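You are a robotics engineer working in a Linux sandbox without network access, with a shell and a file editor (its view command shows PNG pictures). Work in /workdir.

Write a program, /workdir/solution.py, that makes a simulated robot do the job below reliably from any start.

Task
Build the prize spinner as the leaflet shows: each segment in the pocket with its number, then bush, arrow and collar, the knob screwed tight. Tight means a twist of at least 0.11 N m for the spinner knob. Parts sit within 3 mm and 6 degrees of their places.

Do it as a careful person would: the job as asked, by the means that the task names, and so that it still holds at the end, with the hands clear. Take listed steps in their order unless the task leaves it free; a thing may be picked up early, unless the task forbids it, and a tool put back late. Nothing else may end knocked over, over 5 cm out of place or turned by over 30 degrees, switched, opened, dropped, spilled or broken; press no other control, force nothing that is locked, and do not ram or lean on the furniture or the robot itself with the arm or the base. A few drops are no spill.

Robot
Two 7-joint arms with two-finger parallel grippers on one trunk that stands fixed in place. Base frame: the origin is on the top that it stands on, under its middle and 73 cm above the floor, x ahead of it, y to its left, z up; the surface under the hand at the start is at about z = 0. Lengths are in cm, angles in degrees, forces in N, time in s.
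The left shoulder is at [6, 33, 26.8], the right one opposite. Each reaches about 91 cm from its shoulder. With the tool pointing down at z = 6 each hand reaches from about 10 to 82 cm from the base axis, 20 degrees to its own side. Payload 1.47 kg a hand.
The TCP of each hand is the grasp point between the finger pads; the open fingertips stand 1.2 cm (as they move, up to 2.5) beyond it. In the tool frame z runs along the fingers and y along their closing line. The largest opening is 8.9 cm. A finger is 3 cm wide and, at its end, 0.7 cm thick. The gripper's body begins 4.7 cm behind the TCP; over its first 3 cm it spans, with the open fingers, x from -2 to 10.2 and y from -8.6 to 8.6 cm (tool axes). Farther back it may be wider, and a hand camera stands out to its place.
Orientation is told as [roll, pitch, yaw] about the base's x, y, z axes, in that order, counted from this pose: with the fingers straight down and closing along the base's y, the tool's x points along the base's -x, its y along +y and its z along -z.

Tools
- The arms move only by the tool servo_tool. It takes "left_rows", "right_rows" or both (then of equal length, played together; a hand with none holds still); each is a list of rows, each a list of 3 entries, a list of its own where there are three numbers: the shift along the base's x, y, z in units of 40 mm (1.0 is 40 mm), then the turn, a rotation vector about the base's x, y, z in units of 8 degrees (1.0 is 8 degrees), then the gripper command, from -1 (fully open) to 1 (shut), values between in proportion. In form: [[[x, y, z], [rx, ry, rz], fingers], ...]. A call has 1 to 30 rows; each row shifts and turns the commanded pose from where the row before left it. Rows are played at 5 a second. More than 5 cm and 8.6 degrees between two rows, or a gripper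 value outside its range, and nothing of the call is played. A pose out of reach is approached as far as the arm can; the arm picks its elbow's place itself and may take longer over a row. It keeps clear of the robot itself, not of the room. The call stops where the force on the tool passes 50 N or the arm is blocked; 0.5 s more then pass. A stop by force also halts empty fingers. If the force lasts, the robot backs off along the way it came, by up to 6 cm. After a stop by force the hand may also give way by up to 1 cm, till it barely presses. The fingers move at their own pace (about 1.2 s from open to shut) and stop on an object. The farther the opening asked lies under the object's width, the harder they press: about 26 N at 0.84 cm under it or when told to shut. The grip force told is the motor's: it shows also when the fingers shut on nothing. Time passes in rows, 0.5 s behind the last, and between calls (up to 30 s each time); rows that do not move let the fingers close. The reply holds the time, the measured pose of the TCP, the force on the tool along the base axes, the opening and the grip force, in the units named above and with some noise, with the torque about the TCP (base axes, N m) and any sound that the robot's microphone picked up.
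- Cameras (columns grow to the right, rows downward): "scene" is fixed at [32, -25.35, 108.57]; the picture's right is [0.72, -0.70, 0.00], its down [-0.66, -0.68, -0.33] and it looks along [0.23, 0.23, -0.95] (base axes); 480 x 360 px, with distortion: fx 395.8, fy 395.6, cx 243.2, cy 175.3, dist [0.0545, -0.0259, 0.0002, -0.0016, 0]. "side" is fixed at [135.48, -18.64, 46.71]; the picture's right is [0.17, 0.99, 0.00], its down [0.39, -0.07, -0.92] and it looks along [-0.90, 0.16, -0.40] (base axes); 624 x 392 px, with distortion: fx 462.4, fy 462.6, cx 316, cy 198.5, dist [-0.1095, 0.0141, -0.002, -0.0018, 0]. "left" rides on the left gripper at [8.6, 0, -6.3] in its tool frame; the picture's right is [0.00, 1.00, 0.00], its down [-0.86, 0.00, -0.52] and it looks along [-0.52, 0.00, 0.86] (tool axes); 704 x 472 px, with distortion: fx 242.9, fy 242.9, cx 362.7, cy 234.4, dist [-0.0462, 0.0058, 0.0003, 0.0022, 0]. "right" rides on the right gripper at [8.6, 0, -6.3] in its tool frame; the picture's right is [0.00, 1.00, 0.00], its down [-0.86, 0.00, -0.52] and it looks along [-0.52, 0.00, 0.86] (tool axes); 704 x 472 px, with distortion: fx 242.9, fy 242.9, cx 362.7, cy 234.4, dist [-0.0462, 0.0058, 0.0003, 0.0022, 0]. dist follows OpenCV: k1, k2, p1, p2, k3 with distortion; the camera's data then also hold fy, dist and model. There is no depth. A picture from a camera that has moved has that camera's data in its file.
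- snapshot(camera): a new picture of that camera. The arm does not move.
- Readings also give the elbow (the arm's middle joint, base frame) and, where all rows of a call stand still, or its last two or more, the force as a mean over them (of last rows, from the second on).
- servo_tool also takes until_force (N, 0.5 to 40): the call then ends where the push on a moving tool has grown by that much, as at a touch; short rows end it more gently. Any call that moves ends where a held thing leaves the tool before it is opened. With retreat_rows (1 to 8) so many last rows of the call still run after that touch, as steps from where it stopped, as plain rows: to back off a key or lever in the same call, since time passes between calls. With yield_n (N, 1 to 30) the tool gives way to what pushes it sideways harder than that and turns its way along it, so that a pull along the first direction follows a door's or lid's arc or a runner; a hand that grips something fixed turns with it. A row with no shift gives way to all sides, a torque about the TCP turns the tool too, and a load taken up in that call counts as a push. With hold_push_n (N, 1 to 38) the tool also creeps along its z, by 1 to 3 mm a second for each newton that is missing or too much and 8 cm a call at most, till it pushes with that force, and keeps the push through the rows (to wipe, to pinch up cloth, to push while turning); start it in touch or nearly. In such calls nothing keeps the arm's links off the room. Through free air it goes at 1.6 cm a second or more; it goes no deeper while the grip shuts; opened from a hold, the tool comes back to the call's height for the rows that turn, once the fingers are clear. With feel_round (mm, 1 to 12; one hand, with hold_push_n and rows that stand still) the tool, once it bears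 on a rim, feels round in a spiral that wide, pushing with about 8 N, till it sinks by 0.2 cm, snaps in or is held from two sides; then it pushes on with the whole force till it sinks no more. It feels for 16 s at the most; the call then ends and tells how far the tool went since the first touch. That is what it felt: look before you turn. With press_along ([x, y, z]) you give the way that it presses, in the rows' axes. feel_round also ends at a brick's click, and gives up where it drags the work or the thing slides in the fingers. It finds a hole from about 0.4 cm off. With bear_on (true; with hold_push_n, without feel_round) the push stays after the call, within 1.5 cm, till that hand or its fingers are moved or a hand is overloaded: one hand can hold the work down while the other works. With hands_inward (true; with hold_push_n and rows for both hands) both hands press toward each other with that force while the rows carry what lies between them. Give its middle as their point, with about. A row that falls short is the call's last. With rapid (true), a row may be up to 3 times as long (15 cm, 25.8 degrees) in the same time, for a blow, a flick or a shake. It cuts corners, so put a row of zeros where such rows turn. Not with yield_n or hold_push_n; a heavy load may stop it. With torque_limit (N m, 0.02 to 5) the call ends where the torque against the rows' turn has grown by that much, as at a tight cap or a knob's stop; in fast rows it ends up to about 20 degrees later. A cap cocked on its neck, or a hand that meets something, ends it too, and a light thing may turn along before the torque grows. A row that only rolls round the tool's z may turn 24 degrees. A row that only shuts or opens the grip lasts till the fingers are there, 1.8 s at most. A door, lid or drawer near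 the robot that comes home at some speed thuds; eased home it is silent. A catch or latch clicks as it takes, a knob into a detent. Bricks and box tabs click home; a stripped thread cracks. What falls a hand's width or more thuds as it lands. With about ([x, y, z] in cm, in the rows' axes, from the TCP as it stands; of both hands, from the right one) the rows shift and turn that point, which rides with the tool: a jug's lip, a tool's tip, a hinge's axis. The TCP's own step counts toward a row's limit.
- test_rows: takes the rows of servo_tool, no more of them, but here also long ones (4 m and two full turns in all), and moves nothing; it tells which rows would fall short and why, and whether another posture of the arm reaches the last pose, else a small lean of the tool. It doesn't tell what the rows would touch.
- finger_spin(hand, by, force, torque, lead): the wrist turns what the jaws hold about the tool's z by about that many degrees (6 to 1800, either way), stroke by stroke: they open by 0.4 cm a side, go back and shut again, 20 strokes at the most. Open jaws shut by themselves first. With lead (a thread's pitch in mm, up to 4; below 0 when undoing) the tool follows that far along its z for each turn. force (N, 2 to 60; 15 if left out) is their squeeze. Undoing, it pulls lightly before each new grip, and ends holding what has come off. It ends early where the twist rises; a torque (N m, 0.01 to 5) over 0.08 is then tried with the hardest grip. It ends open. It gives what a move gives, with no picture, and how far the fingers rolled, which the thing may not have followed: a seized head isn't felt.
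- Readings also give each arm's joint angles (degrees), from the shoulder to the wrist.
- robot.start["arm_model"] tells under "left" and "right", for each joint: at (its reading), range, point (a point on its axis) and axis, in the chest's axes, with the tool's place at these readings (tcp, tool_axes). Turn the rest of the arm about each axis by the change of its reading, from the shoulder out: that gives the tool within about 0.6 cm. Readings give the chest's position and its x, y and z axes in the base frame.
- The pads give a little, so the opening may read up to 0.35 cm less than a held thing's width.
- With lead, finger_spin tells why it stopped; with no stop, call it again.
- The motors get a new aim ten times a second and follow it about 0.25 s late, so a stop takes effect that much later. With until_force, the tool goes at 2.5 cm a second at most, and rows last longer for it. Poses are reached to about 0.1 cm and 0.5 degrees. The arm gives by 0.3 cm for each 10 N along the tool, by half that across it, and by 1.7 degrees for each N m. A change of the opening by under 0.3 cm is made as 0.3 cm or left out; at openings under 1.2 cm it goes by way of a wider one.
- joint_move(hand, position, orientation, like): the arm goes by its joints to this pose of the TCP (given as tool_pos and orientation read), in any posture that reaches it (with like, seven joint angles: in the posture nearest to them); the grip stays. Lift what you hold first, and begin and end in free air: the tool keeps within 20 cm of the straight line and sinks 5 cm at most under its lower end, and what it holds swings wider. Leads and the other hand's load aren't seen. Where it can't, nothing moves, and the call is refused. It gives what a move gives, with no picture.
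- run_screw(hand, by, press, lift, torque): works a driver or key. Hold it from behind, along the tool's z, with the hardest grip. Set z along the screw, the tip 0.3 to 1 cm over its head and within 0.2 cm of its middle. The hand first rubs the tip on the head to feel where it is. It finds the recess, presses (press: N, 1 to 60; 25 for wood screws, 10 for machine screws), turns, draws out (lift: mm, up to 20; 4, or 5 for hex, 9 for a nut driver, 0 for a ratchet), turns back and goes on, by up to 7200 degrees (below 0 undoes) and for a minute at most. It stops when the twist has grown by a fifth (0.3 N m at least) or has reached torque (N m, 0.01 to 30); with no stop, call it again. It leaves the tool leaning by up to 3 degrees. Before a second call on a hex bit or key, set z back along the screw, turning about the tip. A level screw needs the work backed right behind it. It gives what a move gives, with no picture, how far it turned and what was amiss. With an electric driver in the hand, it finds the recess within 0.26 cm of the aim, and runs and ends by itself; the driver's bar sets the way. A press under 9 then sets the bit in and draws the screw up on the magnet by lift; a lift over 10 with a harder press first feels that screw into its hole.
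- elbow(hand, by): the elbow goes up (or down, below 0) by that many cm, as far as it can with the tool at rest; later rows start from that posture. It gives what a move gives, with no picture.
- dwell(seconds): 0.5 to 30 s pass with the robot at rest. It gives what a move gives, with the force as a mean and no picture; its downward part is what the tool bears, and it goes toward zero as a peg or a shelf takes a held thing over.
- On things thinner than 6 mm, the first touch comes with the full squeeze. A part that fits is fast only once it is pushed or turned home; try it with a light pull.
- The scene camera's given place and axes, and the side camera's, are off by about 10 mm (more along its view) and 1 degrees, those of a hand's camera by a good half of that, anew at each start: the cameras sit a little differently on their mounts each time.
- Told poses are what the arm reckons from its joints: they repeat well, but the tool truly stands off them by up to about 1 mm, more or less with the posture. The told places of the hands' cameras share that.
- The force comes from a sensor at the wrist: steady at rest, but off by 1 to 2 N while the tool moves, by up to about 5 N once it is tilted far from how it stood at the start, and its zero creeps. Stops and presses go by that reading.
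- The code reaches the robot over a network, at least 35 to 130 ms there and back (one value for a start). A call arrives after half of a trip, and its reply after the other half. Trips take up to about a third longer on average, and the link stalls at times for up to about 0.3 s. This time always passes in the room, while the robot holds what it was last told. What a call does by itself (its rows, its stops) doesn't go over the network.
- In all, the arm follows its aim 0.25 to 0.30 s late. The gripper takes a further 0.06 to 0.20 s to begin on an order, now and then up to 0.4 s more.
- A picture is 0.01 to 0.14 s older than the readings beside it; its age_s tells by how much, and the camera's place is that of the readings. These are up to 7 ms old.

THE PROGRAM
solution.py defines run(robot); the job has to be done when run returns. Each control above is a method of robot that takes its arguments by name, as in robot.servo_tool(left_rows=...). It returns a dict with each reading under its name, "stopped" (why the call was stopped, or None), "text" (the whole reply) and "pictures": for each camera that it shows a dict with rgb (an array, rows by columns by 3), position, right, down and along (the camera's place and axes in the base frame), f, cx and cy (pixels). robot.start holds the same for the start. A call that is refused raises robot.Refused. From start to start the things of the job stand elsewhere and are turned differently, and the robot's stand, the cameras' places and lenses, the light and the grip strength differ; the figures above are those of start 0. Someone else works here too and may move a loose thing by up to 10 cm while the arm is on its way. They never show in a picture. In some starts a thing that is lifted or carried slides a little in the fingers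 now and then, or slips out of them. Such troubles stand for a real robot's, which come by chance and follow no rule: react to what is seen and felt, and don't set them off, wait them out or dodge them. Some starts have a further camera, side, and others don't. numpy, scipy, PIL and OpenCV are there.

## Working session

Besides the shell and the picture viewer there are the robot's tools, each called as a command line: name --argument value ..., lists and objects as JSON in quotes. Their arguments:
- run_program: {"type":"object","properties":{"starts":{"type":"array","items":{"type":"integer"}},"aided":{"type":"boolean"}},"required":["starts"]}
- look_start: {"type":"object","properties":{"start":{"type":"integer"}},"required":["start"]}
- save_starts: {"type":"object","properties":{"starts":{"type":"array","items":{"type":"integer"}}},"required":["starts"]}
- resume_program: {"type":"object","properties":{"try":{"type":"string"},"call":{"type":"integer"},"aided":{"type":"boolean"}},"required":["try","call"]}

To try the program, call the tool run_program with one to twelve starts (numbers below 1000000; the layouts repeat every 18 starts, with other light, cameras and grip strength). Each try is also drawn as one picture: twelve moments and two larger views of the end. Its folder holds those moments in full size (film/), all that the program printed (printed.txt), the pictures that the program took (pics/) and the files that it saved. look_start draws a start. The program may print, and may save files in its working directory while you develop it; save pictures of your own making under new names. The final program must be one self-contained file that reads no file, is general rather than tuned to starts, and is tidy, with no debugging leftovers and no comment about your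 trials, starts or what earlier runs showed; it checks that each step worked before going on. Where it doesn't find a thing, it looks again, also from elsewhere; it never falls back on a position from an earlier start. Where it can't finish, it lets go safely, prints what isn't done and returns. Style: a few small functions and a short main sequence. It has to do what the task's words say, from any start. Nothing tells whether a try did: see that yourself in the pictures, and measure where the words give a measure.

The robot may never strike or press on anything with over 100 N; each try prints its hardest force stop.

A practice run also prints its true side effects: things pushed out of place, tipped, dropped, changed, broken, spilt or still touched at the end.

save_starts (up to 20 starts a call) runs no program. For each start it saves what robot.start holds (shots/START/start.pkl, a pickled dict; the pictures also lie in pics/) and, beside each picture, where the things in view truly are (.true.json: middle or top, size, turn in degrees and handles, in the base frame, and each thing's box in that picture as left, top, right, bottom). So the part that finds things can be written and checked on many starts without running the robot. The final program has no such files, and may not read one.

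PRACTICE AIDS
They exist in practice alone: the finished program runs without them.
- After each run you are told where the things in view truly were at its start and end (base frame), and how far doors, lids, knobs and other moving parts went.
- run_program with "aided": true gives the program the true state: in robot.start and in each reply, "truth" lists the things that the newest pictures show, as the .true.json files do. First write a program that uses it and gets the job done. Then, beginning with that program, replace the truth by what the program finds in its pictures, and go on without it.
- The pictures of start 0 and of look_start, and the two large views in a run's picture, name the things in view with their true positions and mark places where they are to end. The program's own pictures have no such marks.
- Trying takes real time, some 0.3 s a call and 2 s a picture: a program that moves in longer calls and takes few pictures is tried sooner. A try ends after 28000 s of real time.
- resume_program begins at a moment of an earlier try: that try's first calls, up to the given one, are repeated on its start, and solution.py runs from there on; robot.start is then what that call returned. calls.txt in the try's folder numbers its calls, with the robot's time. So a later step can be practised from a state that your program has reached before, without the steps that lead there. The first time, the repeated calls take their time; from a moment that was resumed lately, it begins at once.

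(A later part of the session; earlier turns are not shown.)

run_program --starts '[0]' --aided true

```text
start 0: the program ran to its end; ended at 17 s after 19 calls; force stops 0; side effects: none; picture: runs/002_start0/film.png
truly, at the start (base frame, cm): red spinner segment middle [66.5, 13.5, 2.0], turned 6.0 degrees; yellow spinner segment middle [29.5, 2.0, 2.0], turned -8.0 degrees; blue spinner segment middle [77.0, 13.5, 2.0], turned 4.0 degrees; orange spinner segment middle [19.0, 2.0, 2.0], turned 7.0 degrees; green spinner segment middle [66.5, 2.0, 2.0], turned -5.0 degrees; pink spinner segment middle [29.5, 13.5, 2.0], turned 8.0 degrees; teal spinner segment middle [17.3, 13.4, 2.0], turned -158.0 degrees; purple spinner segment middle [79.8, 1.7, 2.0], turned 88.0 degrees; spinner bush middle [12.4, -7.1, 1.0], turned -85.0 degrees; spinner arrow middle [75.2, -14.1, 1.4], turned -32.0 degrees; spinner collar middle [25.0, -12.6, 1.4], turned -112.0 degrees; spinner knob middle [19.3, -8.7, 1.8], turned 101.0 degrees; favour jar lid middle [40.0, 31.5, 8.1], turned 180.0 degrees; favour jar middle [40.0, 31.5, 4.3], turned -180.0 degrees; kraft party bag middle [24.0, 31.5, 5.9]; prize spinner base middle [48.0, 3.8, 4.7], turned 0.0 degrees
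truly, at the end (base frame, cm): red spinner segment middle [66.5, 13.5, 2.0], turned 6.0 degrees; yellow spinner segment middle [29.5, 2.0, 2.0], turned -8.0 degrees; blue spinner segment middle [77.0, 13.5, 2.0], turned 4.0 degrees; orange spinner segment middle [19.0, 2.0, 2.0], turned 7.0 degrees; green spinner segment middle [66.5, 2.0, 2.0], turned -5.0 degrees; pink spinner segment middle [29.5, 13.5, 2.0], turned 8.0 degrees; teal spinner segment middle [17.3, 13.4, 2.0], turned -158.0 degrees; purple spinner segment middle [79.8, 1.7, 2.0], turned 88.0 degrees; spinner bush middle [12.4, -7.1, 1.0], turned -85.0 degrees; spinner arrow middle [75.2, -14.1, 1.4], turned -32.0 degrees; spinner collar middle [25.0, -12.6, 1.4], turned -112.0 degrees; spinner knob middle [19.3, -8.7, 1.8], turned 101.0 degrees; favour jar lid middle [40.0, 31.5, 8.1], turned 180.0 degrees; prize spinner base middle [48.0, 3.8, 4.7], turned 0.0 degrees; spinner kit board middle [48.0, 3.3, 0.5], turned 0.0 degrees; kraft party bag middle [24.0, 31.5, 5.9]
.0
right_joint angles: [166.3, -85.5, -59.7, 92.7, -83.3, 119.5, -97.8]
right_elbow: [35.29, -35.48, 31.7]
right joints allow a turn about the tool's z of: [300.0, -70.0]
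chest position: [0.01, 0.0, 26.8]
chest axes: [[1.0, 0.0, 0.0], [0.0, 1.0, 0.0], [0.0, 0.0, 1.0]] []
clock: 12.2
left_tool_pos: [34.99, 29.99, 34.97]
left_orientation: [0.0, 0.0, 0.0]
left_ft_force: [0.0, -0.2, -0.2]
left_torque: [0.03, -0.01, -0.01]
left_width: 8.88
left_gripper_force: 0.1
left_joint angles: [33.2, -38.7, -18.2, 128.5, -11.3, 88.8, -160.9]
left_elbow: [-5.2, 42.32, 52.81]
right_tool_pos: [47.97, 3.74, 13.98]
right_orientation: [0.1, 0.2, 0.3]
right_ft_force: [0.1, 0.0, -0.1]
right_torque: [-0.01, 0.01, 0.01]
right_width: 8.88
right_gripper_force: 0.1
right_joint angles: [167.2, -94.3, -69.0, 97.2, -91.7, 111.2, -97.0]
right_elbow: [35.69, -34.69, 26.49]
right joints allow a turn about the tool's z of: [270.0, -70.0]
chest position: [0.01, 0.0, 26.8]
chest axes: [[1.0, 0.0, 0.0], [0.0, 1.0, 0.0], [0.0, 0.0, 1.0]] []
clock: 14.3
left_tool_pos: [34.99, 30.0, 34.97]
left_orientation: [0.0, 0.0, 0.0]
left_ft_force: [0.0, -0.2, 0.0]
left_torque: [0.02, -0.02, 0.0]
left_width: 8.88
left_gripper_force: 0.1
left_joint angles: [33.2, -38.7, -18.2, 128.5, -11.3, 88.8, -160.9]
left_elbow: [-5.2, 42.32, 52.81]
right_tool_pos: [24.94, -9.01, 12.0]
right_orientation: [0.0, -0.5, -0.2]
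right_ft_force: [0.0, -0.2, 0.0]
right_torque: [0.01, 0.0, 0.01]
right_width: 8.88
right_gripper_force: 0.0
right_joint angles: [136.7, -94.6, -69.2, 151.0, -74.2, 104.2, -71.0]
right_elbow: [30.7, -49.51, 26.3]
right joints allow a turn about the tool's z of: [300.0, -100.0]
chest position: [0.01, 0.0, 26.8]
chest axes: [[1.0, 0.0, 0.0], [0.0, 1.0, 0.0], [0.0, 0.0, 1.0]] []
clock: 17.3
left_tool_pos: [35.0, 29.98, 34.98]
left_orientation: [0.1, 0.0, 0.0]
left_ft_force: [-0.1, -0.2, -0.2]
left_torque: [0.02, -0.03, 0.0]
left_width: 8.88
left_gripper_force: 0.0
left_joint angles: [33.2, -38.7, -18.2, 128.5, -11.3, 88.8, -160.9]
left_elbow: [-5.2, 42.32, 52.81]
right_tool_pos: [70.12, -9.96, 12.03]
right_orientation: [-0.2, 0.6, 0.0]
right_ft_force: [-0.3, 0.2, -0.3]
right_torque: [-0.04, -0.04, 0.0]
right_width: 8.88
right_gripper_force: 0.1
right_joint angles: [169.4, -85.0, -79.7, 54.8, -91.5, 101.9, -135.4]
right_elbow: [35.6, -33.28, 30.3]
right joints allow a turn about the tool's z of: [310.0, -40.0]
chest position: [0.01, 0.0, 26.8]
chest axes: [[1.0, 0.0, 0.0], [0.0, 1.0, 0.0], [0.0, 0.0, 1.0]] []
```

```bash
cd /workdir; ls -R runs/002_start0; cat runs/002_start0/calls.txt; head -80 runs/002_start0/printed.txt
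```

```text
runs/002_start0:
calls.txt
film
film.png
pics
printed.txt
solution.py

runs/002_start0/film:
00_0s.png
01_0s.png
02_5s.png
03_5s.png
04_5s.png
05_11s.png
06_11s.png
07_17s.png
08_17s.png
09_17s.png
10_17s.png
11_17s.png

runs/002_start0/pics:
000_left.json
000_left.png
000_right.json
000_right.png
000_scene.json
000_scene.png
000_side.json
000_side.png
004_right.json
004_right.png
006_right.json
006_right.png
008_right.json
008_right.png
010_right.json
010_right.png
012_right.json
012_right.png
015_right.json
015_right.png
017_right.json
017_right.png
019_right.json
019_right.png
022_right.json
022_right.png
1 1.2 s servo_tool
2 5.2 s servo_tool
3 5.2 s snapshot
4 6.0 s servo_tool
5 6.0 s snapshot
6 6.8 s servo_tool
7 6.9 s snapshot
8 7.7 s servo_tool
9 7.7 s snapshot
10 8.6 s servo_tool
11 8.6 s snapshot
12 11.0 s servo_tool
13 11.1 s snapshot
14 12.2 s servo_tool
15 12.3 s snapshot
16 14.3 s servo_tool
17 14.3 s snapshot
18 17.3 s servo_tool
19 17.4 s snapshot
['Refused', 'start']
clock: 1.2
left_tool_pos: [35.02, 29.97, 35.07]
left_orientation: [-0.2, -0.2, 0.0]
left_ft_force: [0.0, -0.3, 0.0]
left_torque: [0.04, -0.01, 0.0]
left_width: 8.88
left_gripper_force: 0.0
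left_joint angles: [33.2, -38.9, -18.2, 128.5, -11.2, 88.7, -160.9]
left_elbow: [-5.22, 42.28, 52.69]
right_tool_pos: [37.64, -10.78, 32.06]
right_orientation: [0.0, 0.0, 0.0]
right_ft_force: [0.1, 0.0, 0.0]
right_torque: [0.0, 0.01, 0.0]
right_width: 8.88
right_gripper_force: 0.0
right_joint angles: [48.3, -18.4, -11.2, 120.0, -3.6, 78.1, -141.6]
right_elbow: [3.91, -36.9, 56.21]
left joints allow a turn about the tool's z of: [90.0, -360.0]
chest position: [0.01, 0.0, 26.8]
chest axes: [[1.0, 0.0001, 0.0], [-0.0001, 1.0, 0.0], [0.0, 0.0, 1.0]] []
clock: 5.2
left_tool_pos: [35.0, 29.98, 34.97]
left_orientation: [0.0, 0.0, 0.0]
left_ft_force: [0.1, -0.2, 0.0]
left_torque: [0.02, 0.0, 0.0]
left_width: 8.88
left_gripper_force: 0.0
left_joint angles: [33.2, -38.7, -18.2, 128.5, -11.3, 88.8, -160.9]
left_elbow: [-5.2, 42.32, 52.81]
right_tool_pos: [54.76, 0.34, 30.51]
right_orientation: [0.2, -0.1, 63.4]
right_ft_force: [0.2, -0.1, -0.2]
right_torque: [0.01, 0.03, 0.0]
right_width: 8.88
right_gripper_force: 0.0
right_joint angles: [175.4, -75.4, -61.2, 67.7, -86.0, 121.8, -175.3]
right_elbow: [34.0, -30.61, 36.69]
right hand out of reach, approached as far as the arm can: row 9 (row 9: joint 1, 7 at its end (1 is at the shoulder); short by 1.4 cm and 4.0 degrees)
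right joints allow a turn about the tool's z of: [350.0, 0.0]
chest position: [0.01, 0.0, 26.8]
chest axes: [[1.0, 0.0001, 0.0], [-0.0001, 1.0, 0.0], [0.0, 0.0, 1.0]] []
dict_keys(['stopped', 'text', 'taken', 'truth', 'pictures']) taken
clock: 6.0
left_tool_pos: [34.99, 29.99, 34.98]
left_orientation: [0.0, 0.0, 0.0]
left_ft_force: [0.2, -0.1, 0.1]
left_torque: [0.01, 0.01, 0.0]
left_width: 8.88
left_gripper_force: 0.1
left_joint angles: [33.2, -38.7, -18.2, 128.5, -11.3, 88.8, -160.9]
left_elbow: [-5.2, 42.32, 52.81]
right_tool_pos: [54.73, 0.44, 30.53]
right_orientation: [0.0, 0.0, 63.3]
right_ft_force: [0.3, -0.2, -0.3]
right_torque: [0.02, 0.04, 0.0]
right_width: 8.88
right_gripper_force: 0.0
right_joint angles: [175.6, -75.2, -61.3, 67.5, -86.0, 121.7, -175.2]
right_elbow: [33.99, -30.51, 36.71]
right hand out of reach, approached as far as the arm can: row 1 (row 1: joint 1, 7 at its end (1 is at the shoulder); short by 3.3 cm and 8.0 degrees)
right joints allow a turn about the tool's z of: [350.0, 0.0]
chest position: [0.01, 0.0, 26.8]
chest axes: [[1.0, 0.0, 0.0], [0.0, 1.0, 0.0], [0.0, 0.0, 1.0]] []
clock: 6.8
left_tool_pos: [34.99, 30.0, 34.97]
left_orientation: [0.0, 0.0, 0.0]
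left_ft_force: [0.1, -0.2, -0.2]
left_torque: [0.03, 0.0, 0.0]
left_width: 8.88
left_gripper_force: 0.0
left_joint angles: [33.2, -38.7, -18.2, 128.5, -11.3, 88.8, -160.9]
left_elbow: [-5.2, 42.32, 52.81]
right_tool_pos: [54.77, 0.57, 30.38]
right_orientation: [0.3, -0.7, 63.8]
right_ft_force: [-0.1, 0.0, 0.0]
right_torque: [0.01, -0.01, 0.0]
right_width: 8.88
right_gripper_force: 0.1
right_joint angles: [175.3, -75.6, -61.1, 68.0, -86.0, 121.1, -175.6]
```

View /workdir/runs/002_start0/film.png

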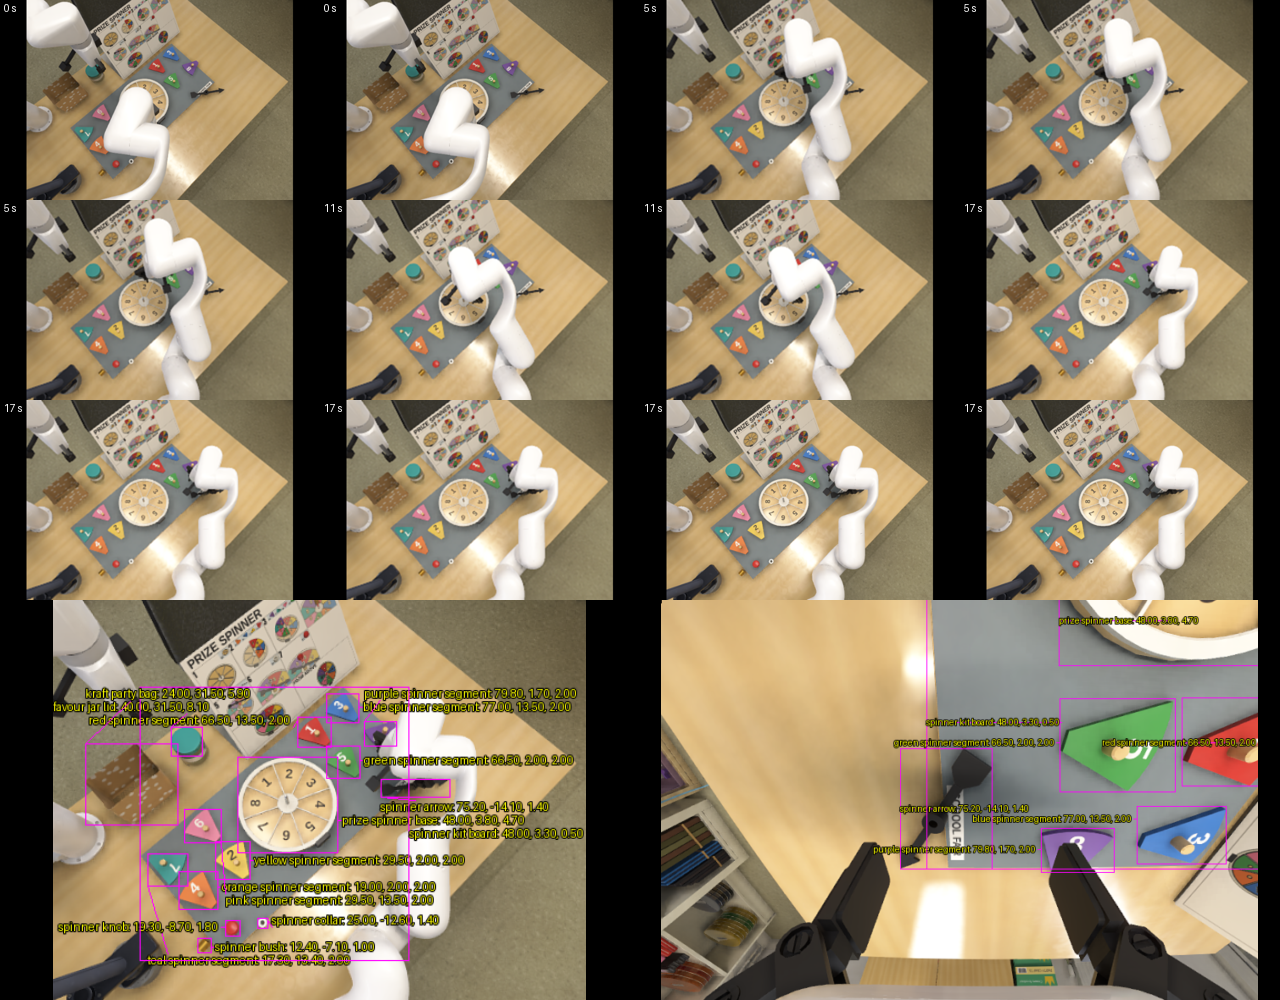

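View /workdir/runs/002_start0/pics/004_right.png

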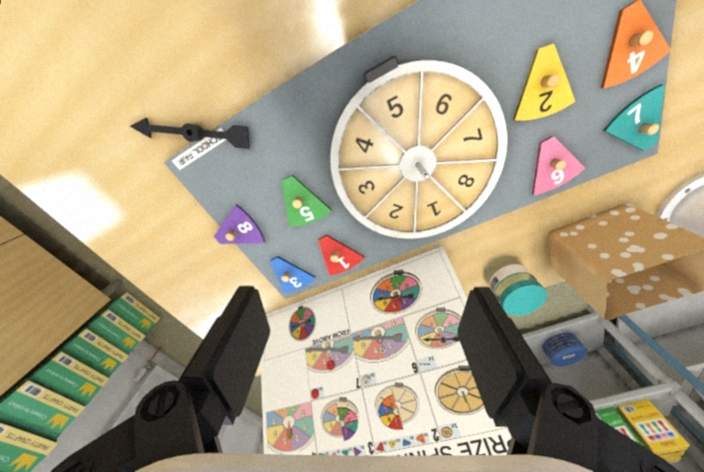

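View /workdir/runs/002_start0/pics/017_right.png

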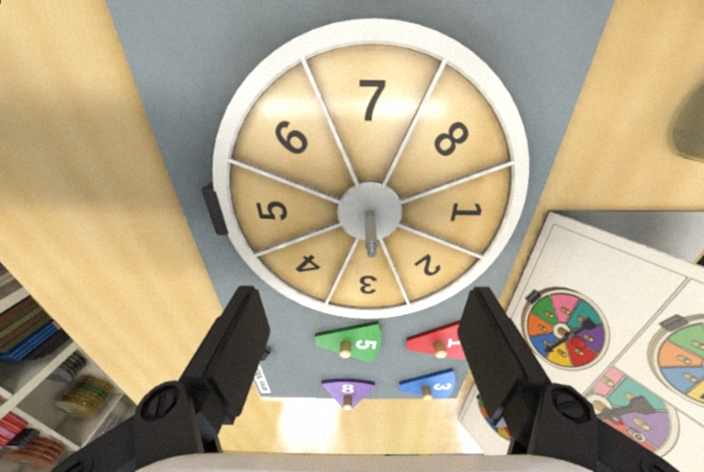

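View /workdir/runs/002_start0/pics/019_right.png

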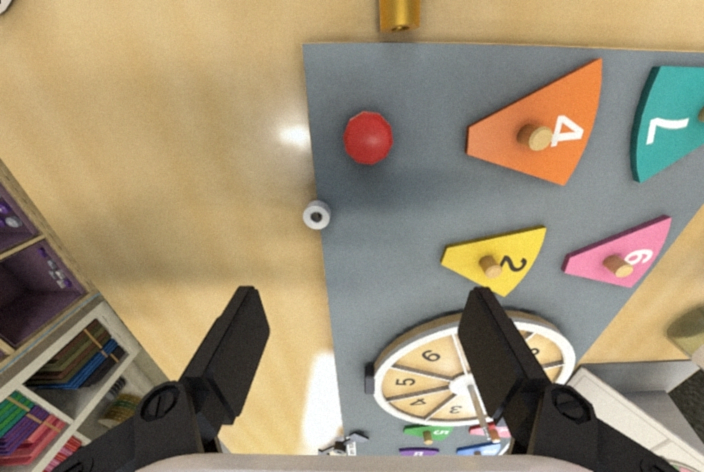

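```bash
cd /workdir; mkdir -p dev; cat > dev/kin.py <<'EOF'
import numpy as np
from scipy.spatial.transform import Rotation as Rot
R0=np.diag([-1.,1,-1])
def ori2R(o): return Rot.from_euler('xyz',o,degrees=True).as_matrix()@R0
def R2ori(R): return Rot.from_matrix(R@R0.T).as_euler('xyz',degrees=True)
def rot(axis,deg):
    a=np.asarray(axis,float); a=a/np.linalg.norm(a); t=np.radians(deg)
    K=np.array([[0,-a[2],a[1]],[a[2],0,-a[0]],[-a[1],a[0],0]])
    return np.eye(3)+np.sin(t)*K+(1-np.cos(t))*K@K
def toolR(yaw,tilt=0):
    """tilt>0: fingers point away from camera side?? (rotation about tool y)"""
    return rot([0,0,1],yaw)@rot([0,1,0],tilt)@R0
class Kin:
    def __init__(s,start,h):
        m=start['arm_model'][h]; s.at=np.array(m['at']); s.rng=np.array(m['range'])
        s.pt=np.array(m['point'])+start['chest position']; s.ax=np.array(m['axis'])
        s.p0=np.array(m['tcp'])+start['chest position']; s.R0=np.array(m['tool_axes']).T
    def fk(s,q,full=False):
        R=np.eye(3); t=np.zeros(3); P=[];A=[]
        for i in range(7):
            P.append(R@s.pt[i]+t); A.append(R@s.ax[i])
            Ri=rot(s.ax[i],q[i]-s.at[i]); t=R@(s.pt[i]-Ri@s.pt[i])+t; R=R@Ri
        p=R@s.p0+t
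        if full: return p,R@s.R0,np.array(P),np.array(A)
        return p,R@s.R0
    def ik(s,p,R,q0,j3=0):
        q=np.array(q0,float); q[2]=j3; free=[0,1,3,4,5,6]
        for it in range(100):
            pp,RR,P,A=s.fk(q,True)
            e=np.r_[p-pp,30*Rot.from_matrix(R@RR.T).as_rotvec()]
            if np.linalg.norm(e)<0.01: break
            J=np.vstack([np.cross(A,pp-P).T,30*A.T])[:,free]
            d=np.degrees(np.linalg.solve(J.T@J+1*np.eye(6),J.T@e))
            q[free]+=d*min(1,15/np.abs(d).max())
        q[6]=(q[6]+180)%360-180
        return q,np.linalg.norm(e)
EOF
python3 - <<'EOF'
import sys; sys.path.insert(0,'dev')
from kin import *
import pickle
np.set_printoptions(precision=1,suppress=True,linewidth=150)
st=pickle.load(open('shots/0/start.pkl','rb'))
K={h:Kin(st,h) for h in('left','right')}
print(K['right'].fk([169.4, -85.0, -79.7, 54.8, -91.5, 101.9, -135.4]))
print(K['right'].fk([136.7, -94.6, -69.2, 151.0, -74.2, 104.2, -71.0]))
for h in K:
    print(h)
    for p in [(48,3.8,5),(66.5,2,4),(66.5,13.5,4),(12.4,-7,4),(13,-15,4),(13.5,17,4),(13,0,4),(25,-14,4),(76,-15,4),(79,-12,4),(70.7,-7.2,4),(77,2,4),(77,13.5,4)]:
        q,e=K[h].ik(np.array(p),toolR(0),K[h].at)
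        print(p,q,round(e,2))
for s in range(18):
    st=pickle.load(open(f'shots/{s}/start.pkl','rb'))
    print(s,st['left_tool_pos'],st['left_orientation'],st['right_tool_pos'],st['right_orientation'],st['right_joint angles'],st['chest position'],round(st['pictures']['right']['f'],1),round(st['pictures']['left']['f'],1))
EOF
```

```text
(array([ 70.1, -10. ,  12. ]), array([[-1.,  0., -0.],
       [ 0.,  1., -0.],
       [ 0., -0., -1.]]))
(array([24.9, -9. , 12. ]), array([[-1.,  0.,  0.],
       [ 0.,  1., -0.],
       [-0., -0., -1.]]))
left
(48, 3.8, 5) [  34.8   22.9    0.   118.8    0.    38.3 -145.2] 0.0
(66.5, 2, 4) [  27.1   54.7    0.    65.9    0.    59.4 -152.9] 0.01
(66.5, 13.5, 4) [  17.9   44.7    0.    83.9    0.    51.5 -162.1] 0.01
(12.4, -7, 4) [ 80.9   8.7   0.  142.5  -0.   28.8 -99.1] 0.0
(13, -15, 4) [ 81.7  20.3   0.  125.1  -0.   34.6 -98.3] 0.01
(13.5, 17, 4) [  64.9  -44.1    0.   187.4   -0.    36.7 -115.1] 0.0
(13, 0, 4) [  78.    -1.7    0.   156.2   -0.    25.5 -102. ] 0.0
(25, -14, 4) [  68.    23.5    0.   120.     0.    36.5 -112. ] 0.0
(76, -15, 4) [  34.4   78.1    0.    24.8    0.    70.9 -145.6] 10.59
(79, -12, 4) [  31.7   78.3    0.    24.6    0.    70.2 -148.4] 11.28
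(70.7, -7.2, 4) [  31.9   75.5    0.    28.2    0.    74.9 -148.1] 3.4
(77, 2, 4) [  23.6   75.7    0.    28.1    0.    74.5 -156.4] 4.53
(77, 13.5, 4) [  15.4   74.1    0.    30.6    0.    74.9 -164.6] 1.13
right
(48, 3.8, 5) [  41.2   30.1    0.   107.     0.    42.9 -138.8] 0.0
(66.5, 2, 4) [  30.1   60.5    0.    55.4   -0.    64.1 -149.9] 0.0
(66.5, 13.5, 4) [  37.5   79.6    0.    20.9   -0.    77.7 -142.4] 3.47
(12.4, -7, 4) [  76.2  -14.5    0.   169.6    0.    24.9 -103.8] 0.0
(13, -15, 4) [  68.8  -36.3    0.   184.     0.    32.2 -111.2] 0.0
(13.5, 17, 4) [ 81.5  23.3   0.  120.3   0.   36.4 -98.5] 0.0
(13, 0, 4) [  78.    -1.7    0.   156.2    0.    25.5 -102. ] 0.01
(25, -14, 4) [  45.   -14.4    0.   169.5    0.    24.9 -135. ] 0.0
(76, -15, 4) [  14.4   73.3    0.    32.    -0.    74.7 -165.6] 0.0
(79, -12, 4) [  16.    76.7    0.    26.1   -0.    75.8 -163.9] 3.21
(70.7, -7.2, 4) [  21.7   59.7    0.    56.9   -0.    63.4 -158.3] 0.0
(77, 2, 4) [  26.2   80.1    0.    20.4   -0.    76.5 -153.8] 5.88
(77, 13.5, 4) [  33.2   82.1    0.    17.1   -0.    76.6 -146.8] 10.97
0 [40.68, 22.1, 29.28] [0.0, 0.0, 0.0] [37.65, -10.79, 32.07] [0.0, 0.0, 0.0] [48.3, -18.4, -11.2, 120.0, -3.6, 78.2, -141.6] [0.01, 0.0, 26.8] 242.9 242.9
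1 [44.27, 27.71, 27.82] [0.0, 0.0, 0.0] [44.72, -11.83, 28.69] [0.0, 0.0, 0.0] [42.5, -7.4, -13.0, 115.1, -1.7, 72.1, -149.9] [-0.01, 0.0, 26.8] 242.9 242.9
2 [41.99, 19.52, 27.19] [0.0, 0.0, 0.1] [38.22, -8.79, 30.18] [0.0, 0.0, -0.2] [44.4, -14.9, -6.6, 120.2, -1.8, 74.6, -141.3] [0.01, 0.0, 26.79] 242.9 242.9
3 [45.03, 29.5, 26.29] [0.0, 0.0, 0.1] [36.65, -13.72, 31.79] [0.0, -0.1, 0.1] [62.6, -25.5, -24.4, 124.3, -10.5, 79.3, -137.8] [-0.01, -0.02, 26.8] 242.9 242.9
4 [41.94, 19.59, 31.1] [0.0, 0.0, 0.0] [37.85, -10.13, 32.17] [0.0, 0.0, 0.0] [49.4, -17.3, -11.7, 118.8, -3.5, 78.2, -141.0] [0.01, -0.0, 26.81] 242.9 242.9
5 [40.62, 22.12, 32.33] [-0.1, 0.1, 0.1] [42.76, -17.54, 28.67] [0.4, 0.1, -0.1] [82.1, -26.0, -49.9, 122.4, -19.8, 75.7, -139.6] [-0.0, 0.02, 26.79] 242.9 242.9
6 [41.38, 20.63, 31.79] [0.1, 0.0, -0.2] [36.97, -13.17, 34.29] [0.0, -0.1, 0.0] [60.4, -23.6, -22.0, 119.2, -8.8, 82.9, -138.8] [0.04, 0.01, 26.8] 242.9 242.9
7 [41.9, 19.78, 27.86] [-0.1, -0.1, 0.1] [44.44, -12.95, 25.96] [0.0, 0.0, -0.1] [41.9, -8.2, -13.5, 120.3, -2.1, 67.7, -150.6] [-0.0, -0.01, 26.79] 242.9 242.9
8 [44.79, 26.84, 33.47] [0.0, 0.0, 0.0] [37.73, -10.42, 32.25] [0.0, 0.0, 0.0] [48.8, -17.8, -11.3, 119.1, -3.5, 78.4, -141.3] [-0.01, 0.01, 26.81] 242.9 242.9
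9 [40.98, 21.64, 29.5] [-0.2, -0.1, 0.3] [45.02, -10.67, 25.14] [0.0, 0.0, 0.0] [29.9, -4.6, -0.1, 118.2, 0.0, 66.4, -150.2] [0.0, 0.01, 26.81] 242.9 242.9
10 [46.19, 33.63, 26.24] [0.0, 0.0, 0.0] [38.15, -8.86, 30.15] [0.0, 0.0, 0.0] [44.4, -15.0, -6.6, 120.3, -1.8, 74.6, -141.5] [-0.0, 0.0, 26.79] 242.9 242.9
11 [40.58, 22.29, 28.51] [0.0, 0.0, 0.1] [43.3, -16.3, 26.62] [0.0, -0.1, 0.2] [83.0, -22.4, -51.5, 123.7, -18.3, 71.5, -140.4] [-0.0, -0.01, 26.8] 242.9 242.9
12 [41.96, 19.52, 26.55] [0.0, 0.1, 0.1] [36.7, -13.49, 35.83] [0.0, 0.2, 0.0] [58.7, -23.6, -20.5, 116.9, -7.9, 85.6, -139.5] [-0.01, -0.01, 26.82] 242.9 242.9
13 [43.9, 33.33, 29.04] [0.1, 0.0, 0.1] [38.79, -5.31, 30.47] [0.0, 0.0, 0.0] [36.0, -9.7, 3.9, 114.7, 0.7, 75.0, -140.4] [-0.01, 0.02, 26.79] 242.9 242.9
14 [33.67, 20.03, 35.95] [0.0, 0.1, 0.1] [37.92, -9.64, 29.39] [-0.2, 0.0, 0.0] [48.2, -16.3, -10.4, 122.6, -3.2, 73.6, -140.9] [-0.0, 0.01, 26.8] 242.9 242.9
15 [44.25, 29.94, 27.51] [0.0, 0.0, 0.1] [36.7, -13.85, 34.92] [0.0, 0.0, 0.0] [59.5, -24.6, -21.5, 119.0, -8.8, 84.2, -139.3] [0.01, 0.01, 26.81] 242.9 242.9
16 [38.31, 25.93, 32.53] [0.0, -0.2, 0.0] [44.78, -11.62, 25.17] [0.0, 0.0, 0.0] [36.3, -6.0, -7.2, 119.6, -0.8, 66.3, -150.5] [-0.0, 0.02, 26.8] 242.9 242.9
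17 [42.37, 18.53, 27.58] [0.0, 0.0, 0.0] [38.18, -8.49, 34.76] [0.0, 0.1, 0.0] [46.4, -14.4, -7.8, 112.1, -2.0, 82.2, -140.9] [0.02, -0.0, 26.79] 242.9 242.9
```

```bash
cd /workdir; cat > dev/bot.py <<'EOF'
import pickle
class B:
    def __init__(s,robot,start=None):
        s.r=robot; s.last=robot.start; s.g={h:(-1 if s.last[h+'_width']>8 else 1) for h in('left','right')}; s.n=0
        st=start or robot.start
        s.K={h:Kin(st,h) for h in('left','right')}
    def pose(s,h): return np.array(s.last[h+'_tool_pos']),ori2R(s.last[h+'_orientation'])
    def rep(s,h,tag=''):
        L=s.last
        extra=[l for l in L['text'].split('\n') if not any(l.startswith(k) for k in('clock','left_','right_','chest','left joints allow','right joints allow'))]
        print(tag,'t',L['clock'],h,L[h+'_tool_pos'],L[h+'_orientation'],'F',L[h+'_ft_force'],'T',L[h+'_torque'],'w',L[h+'_width'],L[h+'_gripper_force'],'q',L[h+'_joint angles'],L['stopped'],extra)
    def move(s,h,p,R=None,g=None,step=4,hold=0,**kw):
        p0,Ra=s.pose(h); Rb=Ra if R is None else R
        d=np.array(p)-p0; rv=Rot.from_matrix(Rb@Ra.T).as_rotvec(degrees=True)
        n=int(max(1,np.ceil(np.linalg.norm(d)/step),np.ceil(np.linalg.norm(rv)/8)))
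        if g is not None: s.g[h]=g
        rows=[[list(d/n/4),list(rv/n/8),s.g[h]]]*n+[[[0,0,0],[0,0,0],s.g[h]]]*hold
        while rows:
            s.last=s.r.servo_tool(**{h+'_rows':rows[:30]},**kw); rows=rows[30:]
        s.rep(h,'move')
    def grip(s,h,w):
        s.g[h]=float(np.clip(1-2*w/8.9,-1,1))
        s.last=s.r.servo_tool(**{h+'_rows':[[[0,0,0],[0,0,0],s.g[h]]]}); s.rep(h,'grip')
    def jump(s,h,p,R):
        q,e=s.K[h].ik(np.array(p,float),R,s.K[h].at)
        print('ik',np.round(q,1),round(e,2))
        try:
            s.last=s.r.joint_move(hand=h,position=list(map(float,p)),orientation=list(map(float,R2ori(R))),like=list(map(float,q)))
            s.rep(h,'jump')
        except s.r.Refused as ex: print('REFUSED',ex)
    def snap(s,c,tag=''):
        r=s.r.snapshot(camera=c); s.n+=1
        pic=r['pictures'][c]
        d=dict(pic=pic,truth=r.get('truth'),read={k:v for k,v in s.last.items() if k not in('pictures','truth')},cam=c)
        pickle.dump(d,open(f's{s.n:02d}_{tag}.pkl','wb'))
        return r
EOF
cat > dev/mk.sh <<'EOF'
#!/bin/bash
cat /workdir/dev/kin.py /workdir/dev/bot.py $1 > /workdir/solution.py
EOF
chmod +x dev/mk.sh
cat > dev/e1.py <<'EOF'
def run(robot):
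    b=B(robot)
    b.jump('right',[30,-25,30],toolR(0))
    b.jump('left',[45,10,32],toolR(60))
    for x,y,z in [(55,19,24),(66,19,24),(76,19,24),(72,15,13),(56,15,13)]:
        b.move('left',[x,y,z],toolR(90,-25),hold=2)
        b.snap('left','leaf')
    b.move('left',[45,10,32],toolR(60))
    b.jump('left',[30,28,32],toolR(0))
    for yaw in (0,-90,-180,-270):
        b.jump('right',[48,3.8,22],toolR(yaw,0))
        b.move('right',np.array([48,3.8,13])+rot([0,0,1],yaw)@[5,0,0],toolR(yaw,10),hold=2)
        b.snap('right',f'base{yaw}')
        b.move('right',[48,3.8,22],toolR(yaw,0))
    b.jump('right',[48,3.8,22],toolR(-180,0))
    b.move('right',np.array([48,3.8,8])+[-9,0,0],toolR(-180,0),hold=2)
    b.snap('right',f'spindle')
    b.move('right',[40,0,22],toolR(-180,0))
    b.jump('right',[25,-9,20],toolR(-180,0))
    for p in [(12.4,-7.1,6),(19.3,-8.7,6),(25,-12.6,6),(29.5,2,6)]:
        b.move('right',p,toolR(-180,0),hold=2)
        b.snap('right','part')
    b.move('right',[40,-10,20],toolR(-180,0))
    b.move('right',[72,-14,7],toolR(-180,20),hold=2)
    b.snap('right','arrow')
    b.move('right',[60,-22,5],toolR(-180,0))
    for w in (8.9,6,4,3,2.2,1.3,0):
        b.grip('right',w)
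        b.move('right',[60,-22,-1],toolR(-180,0),step=0.3,until_force=3)
        b.snap('right',f'w{w}')
        b.move('right',[60,-22,4],toolR(-180,0))
EOF
dev/mk.sh dev/e1.py
```

```text
(no output)
```

run_program --starts '[0]' --aided true

```text
start 0: the program ran to its end; ended at 88 s after 75 calls; force stops 0; side effects: none; picture: runs/003_start0/film.png
truly, at the start (base frame, cm): red spinner segment middle [66.5, 13.5, 2.0], turned 6.0 degrees; yellow spinner segment middle [29.5, 2.0, 2.0], turned -8.0 degrees; blue spinner segment middle [77.0, 13.5, 2.0], turned 4.0 degrees; orange spinner segment middle [19.0, 2.0, 2.0], turned 7.0 degrees; green spinner segment middle [66.5, 2.0, 2.0], turned -5.0 degrees; pink spinner segment middle [29.5, 13.5, 2.0], turned 8.0 degrees; teal spinner segment middle [17.3, 13.4, 2.0], turned -158.0 degrees; purple spinner segment middle [79.8, 1.7, 2.0], turned 88.0 degrees; spinner bush middle [12.4, -7.1, 1.0], turned -85.0 degrees; spinner arrow middle [75.2, -14.1, 1.4], turned -32.0 degrees; spinner collar middle [25.0, -12.6, 1.4], turned -112.0 degrees; spinner knob middle [19.3, -8.7, 1.8], turned 101.0 degrees; favour jar lid middle [40.0, 31.5, 8.1], turned 180.0 degrees; favour jar middle [40.0, 31.5, 4.3], turned -180.0 degrees; kraft party bag middle [24.0, 31.5, 5.9]; prize spinner base middle [48.0, 3.8, 4.7], turned 0.0 degrees
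truly, at the end (base frame, cm): red spinner segment middle [66.5, 13.5, 2.0], turned 6.0 degrees; yellow spinner segment middle [29.5, 2.0, 2.0], turned -8.0 degrees; blue spinner segment middle [77.0, 13.5, 2.0], turned 4.0 degrees; orange spinner segment middle [19.0, 2.0, 2.0], turned 7.0 degrees; green spinner segment middle [66.5, 2.0, 2.0], turned -5.0 degrees; pink spinner segment middle [29.5, 13.5, 2.0], turned 8.0 degrees; teal spinner segment middle [17.3, 13.4, 2.0], turned -158.0 degrees; purple spinner segment middle [79.8, 1.7, 2.0], turned 88.0 degrees; spinner bush middle [12.4, -7.1, 1.0], turned -85.0 degrees; spinner arrow middle [75.2, -14.1, 1.4], turned -32.0 degrees; spinner collar middle [25.0, -12.6, 1.4], turned -112.0 degrees; spinner knob middle [19.3, -8.7, 1.8], turned 101.0 degrees; favour jar lid middle [40.0, 31.5, 8.1], turned 180.0 degrees; kraft party bag middle [24.0, 31.5, 5.9]; spinner kit board middle [48.0, 3.3, 0.5], turned 0.0 degrees; prize spinner base middle [48.0, 3.8, 4.7], turned 0.0 degrees
, -0.1, 0.0] T [0.02, -0.02, 0.0] w 3.0 0.1 q [15.7, 30.2, -4.4, 109.1, 3.4, 40.8, 9.2] None []
grip t 77.4 right [59.95, -21.95, 3.92] [0.0, 0.0, -179.9] F [0.1, -0.2, 0.3] T [0.04, 0.02, 0.0] w 2.2 0.0 q [15.7, 30.2, -4.4, 109.1, 3.4, 40.8, 9.2] None []
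move t 79.4 right [59.98, -21.97, 2.51] [0.0, 0.0, -179.9] F [0.4, -0.3, 1.1] T [0.05, 0.05, 0.01] w 2.2 0.1 q [15.5, 31.9, -4.3, 109.2, 3.6, 39.1, 9.1] stopped in row 7 (right hand): the force on the tool changed by as much as was asked; the commanded pose now lies on the row's line, as far along as the tool got ["stopped in row 7 (right hand): the force on the tool changed by as much as was asked; the commanded pose now lies on the row's line, as far along as the tool got"]
move t 80.2 right [59.99, -22.0, 4.04] [0.0, 0.1, -179.9] F [0.4, -0.2, 0.0] T [0.02, 0.06, 0.0] w 2.2 0.0 q [15.6, 30.1, -4.4, 109.1, 3.3, 40.9, 9.2] None []
grip t 81.4 right [59.99, -21.99, 4.03] [0.0, 0.0, -179.9] F [0.3, -0.3, 0.2] T [0.04, 0.05, 0.0] w 1.28 0.1 q [15.6, 30.2, -4.4, 109.1, 3.3, 40.9, 9.2] None []
move t 83.4 right [60.01, -21.96, 2.53] [0.0, 0.0, -179.9] F [0.0, -0.3, 0.8] T [0.04, 0.07, 0.0] w 1.28 0.1 q [15.5, 31.9, -4.2, 109.1, 3.5, 39.1, 9.1] stopped in row 7 (right hand): the force on the tool changed by as much as was asked; the commanded pose now lies on the row's line, as far along as the tool got ["stopped in row 7 (right hand): the force on the tool changed by as much as was asked; the commanded pose now lies on the row's line, as far along as the tool got"]
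move t 84.2 right [60.0, -22.09, 3.96] [0.0, 0.1, -179.9] F [0.1, -0.3, 0.3] T [0.05, 0.03, 0.0] w 1.28 0.0 q [15.5, 30.1, -4.4, 109.1, 3.3, 40.8, 9.1] None []
grip t 85.4 right [60.0, -22.08, 3.96] [0.0, 0.1, -179.9] F [0.2, -0.3, 0.4] T [0.05, 0.03, 0.0] w 0.0 20.7 q [15.5, 30.2, -4.3, 109.1, 3.3, 40.8, 9.1] None []
move t 87.4 right [60.02, -22.05, 2.44] [0.0, 0.0, -179.9] F [-0.2, 0.0, 0.7] T [0.01, 0.02, 0.0] w 0.0 20.5 q [15.3, 32.1, -4.1, 109.1, 3.5, 39.0, 9.0] stopped in row 7 (right hand): the force on the tool changed by as much as was asked; the commanded pose now lies on the row's line, as far along as the tool got ["stopped in row 7 (right hand): the force on the tool changed by as much as was asked; the commanded pose now lies on the row's line, as far along as the tool got"]
move t 88.2 right [60.01, -21.99, 4.01] [0.0, 0.0, 179.6] F [0.3, -0.3, 0.0] T [0.05, 0.03, 0.01] w 0.0 20.8 q [15.6, 30.2, -4.4, 109.0, 3.3, 40.9, 9.7] None []
```

```bash
cd /workdir; ls runs/003_start0; cut -c1-170 runs/003_start0/printed.txt | grep -v "^grip" | sed 's/ F \[.*\] w/ w/' | head -70
```

```text
calls.txt
film
film.png
pics
printed.txt
s01_leaf.pkl
s02_leaf.pkl
s03_leaf.pkl
s04_leaf.pkl
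s05_leaf.pkl
s06_base0.pkl
s07_base-90.pkl
s08_base-180.pkl
s09_base-270.pkl
s10_spindle.pkl
s11_part.pkl
s12_part.pkl
s13_part.pkl
s14_part.pkl
s15_arrow.pkl
s16_w8.9.pkl
s17_w6.pkl
s18_w4.pkl
s19_w3.pkl
s20_w2.2.pkl
s21_w1.3.pkl
s22_w0.pkl
solution.py
ik [  18.4  -45.6    0.   142.4    0.    83.2 -161.6] 0.0
jump t 1.4 right [29.95, -25.03, 29.98] [0.3, -0.2, 0.0] w 8.88 0.1 q [19.3, -45.9, -0.7, 142.6, -0.3, 83.0, -161.2] None []
ik [ 30.5  -5.2   0.  107.6  -0.   77.6 -89.5] 0.0
jump t 3.5 left [45.0, 9.98, 32.02] [0.2, -0.1, 60.1] w 8.88 0.0 q [35.1, -5.0, -4.3, 107.3, -0.5, 77.9, -89.0] None []
move t 5.4 left [55.02, 18.99, 24.02] [-0.2, -24.7, 89.8] w 8.88 0.1 q [29.1, 14.8, -3.7, 97.3, -21.8, 79.6, -58.6] None []
move t 7.0 left [66.01, 18.98, 23.99] [0.1, -25.0, 90.0] w 8.88 0.2 q [25.0, 38.3, -4.9, 62.8, -20.2, 88.6, -66.8] None []
move t 8.1 left [70.65, 19.01, 23.94] [-0.3, -25.1, 90.4] w 8.88 0.0 q [22.5, 63.7, -6.5, 19.0, -18.6, 105.1, -74.1] None ['le
move t 9.9 left [71.83, 15.04, 12.99] [0.0, -24.9, 89.8] w 8.88 0.1 q [24.8, 71.6, -6.5, 22.3, -16.9, 95.7, -68.2] None []
move t 12.0 left [56.11, 14.92, 13.0] [0.2, -25.1, 89.8] w 8.88 0.1 q [27.1, 26.8, 1.8, 97.9, -24.1, 69.8, -50.1] None []
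move t 14.0 left [44.93, 10.02, 31.99] [-0.1, -0.1, 60.0] w 8.88 0.0 q [22.5, -5.5, 7.7, 107.9, 0.7, 77.4, -90.0] None []
ik [  11.8  -46.6    0.   139.6   -0.    87.  -168.2] 0.0
jump t 16.3 left [29.98, 28.05, 31.97] [0.0, 0.2, 0.0] w 8.88 0.1 q [14.3, -46.6, -1.7, 139.6, -1.2, 87.1, -166.8] None []
ik [  41.2   17.3    0.    96.2    0.    66.5 -138.8] 0.0
jump t 19.0 right [47.96, 3.72, 21.99] [0.2, 0.1, 0.1] w 8.88 0.0 q [39.4, 17.2, 2.0, 96.4, -0.4, 66.4, -138.7] None []
move t 21.4 right [53.02, 3.93, 13.01] [-0.3, 10.0, 0.0] w 8.88 0.1 q [33.8, 36.8, 3.1, 80.3, 4.1, 71.2, -145.2] None []
move t 22.6 right [47.96, 3.72, 21.99] [0.0, -0.1, -0.1] w 8.88 0.0 q [38.0, 17.1, 3.7, 96.5, -1.2, 66.3, -137.9] None []
ik [ 41.2  17.3   0.   96.2   0.   66.5 -48.8] 0.01
jump t 25.1 right [47.98, 3.85, 22.05] [0.0, -0.1, -89.9] w 8.88 0.1 q [41.9, 17.4, -0.6, 95.9, 0.1, 66.7, -48.9] None []
move t 26.7 right [48.05, -1.24, 12.99] [0.1, 10.0, -90.2] w 8.88 0.1 q [34.2, 13.9, 0.3, 118.4, 12.0, 42.6, -63.8] None []
move t 28.1 right [47.98, 3.81, 22.0] [-0.1, 0.2, -90.1] w 8.88 0.0 q [40.5, 17.3, 0.8, 96.2, 0.0, 66.4, -48.7] None []
ik [41.2 17.3  0.  96.2  0.  66.5 41.2] 0.0
jump t 30.6 right [47.96, 3.8, 22.07] [-0.1, 0.0, 179.8] w 8.88 0.1 q [41.2, 17.2, 0.1, 96.2, 0.0, 66.5, 41.5] None []
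move t 32.2 right [43.09, 3.81, 12.99] [0.0, 10.1, 180.0] w 8.88 0.1 q [46.9, 12.5, 0.1, 120.6, -11.4, 40.6, 55.3] None []
move t 33.4 right [47.9, 3.81, 21.95] [-0.1, -0.1, -179.8] w 8.88 0.0 q [40.5, 17.2, 0.8, 96.4, -0.1, 66.4, 41.2] None []
ik [ 41.2  17.3   0.   96.2   0.   66.5 131.2] 0.0
jump t 35.9 right [47.97, 3.84, 22.02] [-0.1, 0.0, 90.1] w 8.88 0.1 q [41.8, 17.2, -0.5, 96.3, 0.1, 66.3, 131.1] None []
move t 37.5 right [48.03, 8.77, 12.98] [0.0, 10.1, 89.9] w 8.88 0.2 q [48.1, 34.9, -1.0, 83.6, -6.6, 69.1, 140.0] None []
move t 38.9 right [47.99, 3.82, 22.02] [0.0, 0.0, 90.0] w 8.88 0.0 q [41.6, 17.3, -0.4, 96.1, 0.1, 66.6, 131.1] None []
ik [41.2 17.3  0.  96.2  0.  66.5 41.2] 0.0
jump t 41.4 right [48.07, 3.76, 22.07] [0.1, 0.0, -179.8] w 8.88 0.1 q [40.3, 17.4, 1.0, 95.9, -0.4, 66.8, 41.2] None []
move t 43.3 right [38.94, 3.87, 7.98] [-0.1, 0.2, 179.7] w 8.88 0.1 q [44.6, 16.6, 3.7, 122.3, -1.8, 40.9, 49.9] None []
move t 44.8 right [40.01, -0.06, 21.97] [0.0, 0.1, -179.8] w 8.88 0.0 q [41.1, 1.2, 3.0, 116.9, -0.2, 61.8, 44.0] None []
ik [ 51.6 -31.2   0.  150.3   0.   60.9  51.6] 0.0
jump t 46.2 right [24.98, -8.96, 20.0] [0.0, 0.2, -179.8] w 8.88 0.1 q [49.9, -31.2, 1.7, 150.4, 0.8, 60.7, 50.8] None []
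move t 48.2 right [12.39, -7.14, 6.03] [0.1, -0.3, 179.7] w 8.88 0.0 q [60.9, -20.9, 18.2, 168.9, 12.7, 31.8, 67.4] None []
move t 49.6 right [19.31, -8.71, 5.99] [-0.3, 0.1, -179.8] w 8.88 0.1 q [52.0, -18.1, 10.9, 167.5, 6.8, 30.2, 56.4] None []
move t 51.0 right [24.99, -12.62, 5.96] [0.1, -0.2, 179.8] w 8.88 0.1 q [44.0, -17.2, 3.4, 166.9, 2.1, 30.5, 45.7] None []
move t 52.9 right [29.54, 2.03, 5.99] [0.0, 0.0, -179.8] w 8.88 0.1 q [46.5, 8.3, 9.4, 138.6, -2.5, 33.3, 57.7] None []
move t 54.9 right [40.0, -9.96, 20.13] [0.1, 0.4, 179.8] w 8.88 0.0 q [34.7, -9.6, -0.4, 132.0, -0.4, 57.4, 34.7] None []
move t 57.6 right [72.04, -14.04, 6.95] [0.0, 19.8, 179.9] w 8.88 0.0 q [24.4, 41.4, -8.8, 92.0, -1.0, 28.1, 19.6] None []
move t 59.2 right [59.9, -22.0, 4.98] [0.0, 0.2, -179.9] w 8.88 0.1 q [16.1, 28.9, -4.9, 109.4, 3.5, 41.7, 9.1] None []
move t 63.5 right [59.95, -21.99, 1.21] [0.0, 0.1, -179.9] w 8.88 0.0 q [15.7, 33.4, -4.4, 109.3, 4.0, 37.4, 8.8] stopped in row 15
move t 64.3 right [59.97, -22.01, 3.95] [0.0, -0.1, -179.9] w 8.88 0.0 q [15.9, 30.3, -4.7, 108.9, 3.6, 41.1, 9.0] None []
move t 67.8 right [60.06, -22.0, 2.11] [0.0, -0.1, -179.9] w 6.0 0.1 q [15.6, 32.6, -4.4, 108.9, 3.8, 38.8, 8.8] stopped in row 8 
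move t 68.7 right [59.9, -22.02, 3.97] [0.0, -0.1, -179.9] w 6.0 0.0 q [15.8, 30.1, -4.6, 109.1, 3.5, 40.9, 9.1] None []
move t 71.9 right [59.98, -21.99, 2.4] [0.0, 0.0, -179.9] w 4.0 0.0 q [15.6, 32.1, -4.4, 109.1, 3.7, 39.0, 8.9] stopped in row 8 
move t 72.7 right [59.97, -22.03, 4.0] [0.0, 0.0, 179.6] w 4.0 0.0 q [15.8, 30.1, -4.6, 109.1, 3.5, 40.9, 9.5] None []
move t 75.6 right [59.97, -22.03, 2.49] [0.0, 0.0, 179.6] w 3.0 0.2 q [15.6, 31.9, -4.4, 109.2, 3.7, 39.0, 9.4] stopped in row 7 (r
move t 76.4 right [59.93, -21.96, 3.92] [0.0, 0.0, -179.9] w 3.0 0.1 q [15.7, 30.2, -4.4, 109.1, 3.4, 40.8, 9.2] None []
move t 79.4 right [59.98, -21.97, 2.51] [0.0, 0.0, -179.9] w 2.2 0.1 q [15.5, 31.9, -4.3, 109.2, 3.6, 39.1, 9.1] stopped in row 7 
move t 80.2 right [59.99, -22.0, 4.04] [0.0, 0.1, -179.9] w 2.2 0.0 q [15.6, 30.1, -4.4, 109.1, 3.3, 40.9, 9.2] None []
move t 83.4 right [60.01, -21.96, 2.53] [0.0, 0.0, -179.9] w 1.28 0.1 q [15.5, 31.9, -4.2, 109.1, 3.5, 39.1, 9.1] stopped in row 7 
move t 84.2 right [60.0, -22.09, 3.96] [0.0, 0.1, -179.9] w 1.28 0.0 q [15.5, 30.1, -4.4, 109.1, 3.3, 40.8, 9.1] None []
move t 87.4 right [60.02, -22.05, 2.44] [0.0, 0.0, -179.9] w 0.0 20.5 q [15.3, 32.1, -4.1, 109.1, 3.5, 39.0, 9.0] stopped in row 7 
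move t 88.2 right [60.01, -21.99, 4.01] [0.0, 0.0, 179.6] w 0.0 20.8 q [15.6, 30.2, -4.4, 109.0, 3.3, 40.9, 9.7] None []
```

```bash
cd /workdir; cat > dev/util.py <<'EOF'
import numpy as np, cv2, pickle, glob
def load(f): return pickle.load(open(f,'rb'))
def save(name,im): cv2.imwrite(f'/workdir/v/{name}.png',np.ascontiguousarray(np.clip(im,0,255).astype(np.uint8))[...,::-1] if im.ndim==3 else np.clip(im,0,255).astype(np.uint8))
def grid(ims,n):
    h=max(i.shape[0] for i in ims); w=max(i.shape[1] for i in ims)
    G=np.zeros((h*((len(ims)+n-1)//n),w*n,3),np.uint8)
    for k,i in enumerate(ims): G[(k//n)*h:(k//n)*h+i.shape[0],(k%n)*w:(k%n)*w+i.shape[1]]=i
    return G
def up(im,s): return cv2.resize(im,None,fx=s,fy=s,interpolation=cv2.INTER_CUBIC)
EOF
python3 - <<'EOF'
import sys; sys.path.insert(0,'dev')
from util import *
ims=[load(f)['pic']['rgb'][::-1,::-1] for f in sorted(glob.glob('runs/003_start0/s0[1-5]*'))]
save('leaf',grid([ims[0],ims[2],ims[4],ims[3]],2))
EOF
```

```text
(no output)
```

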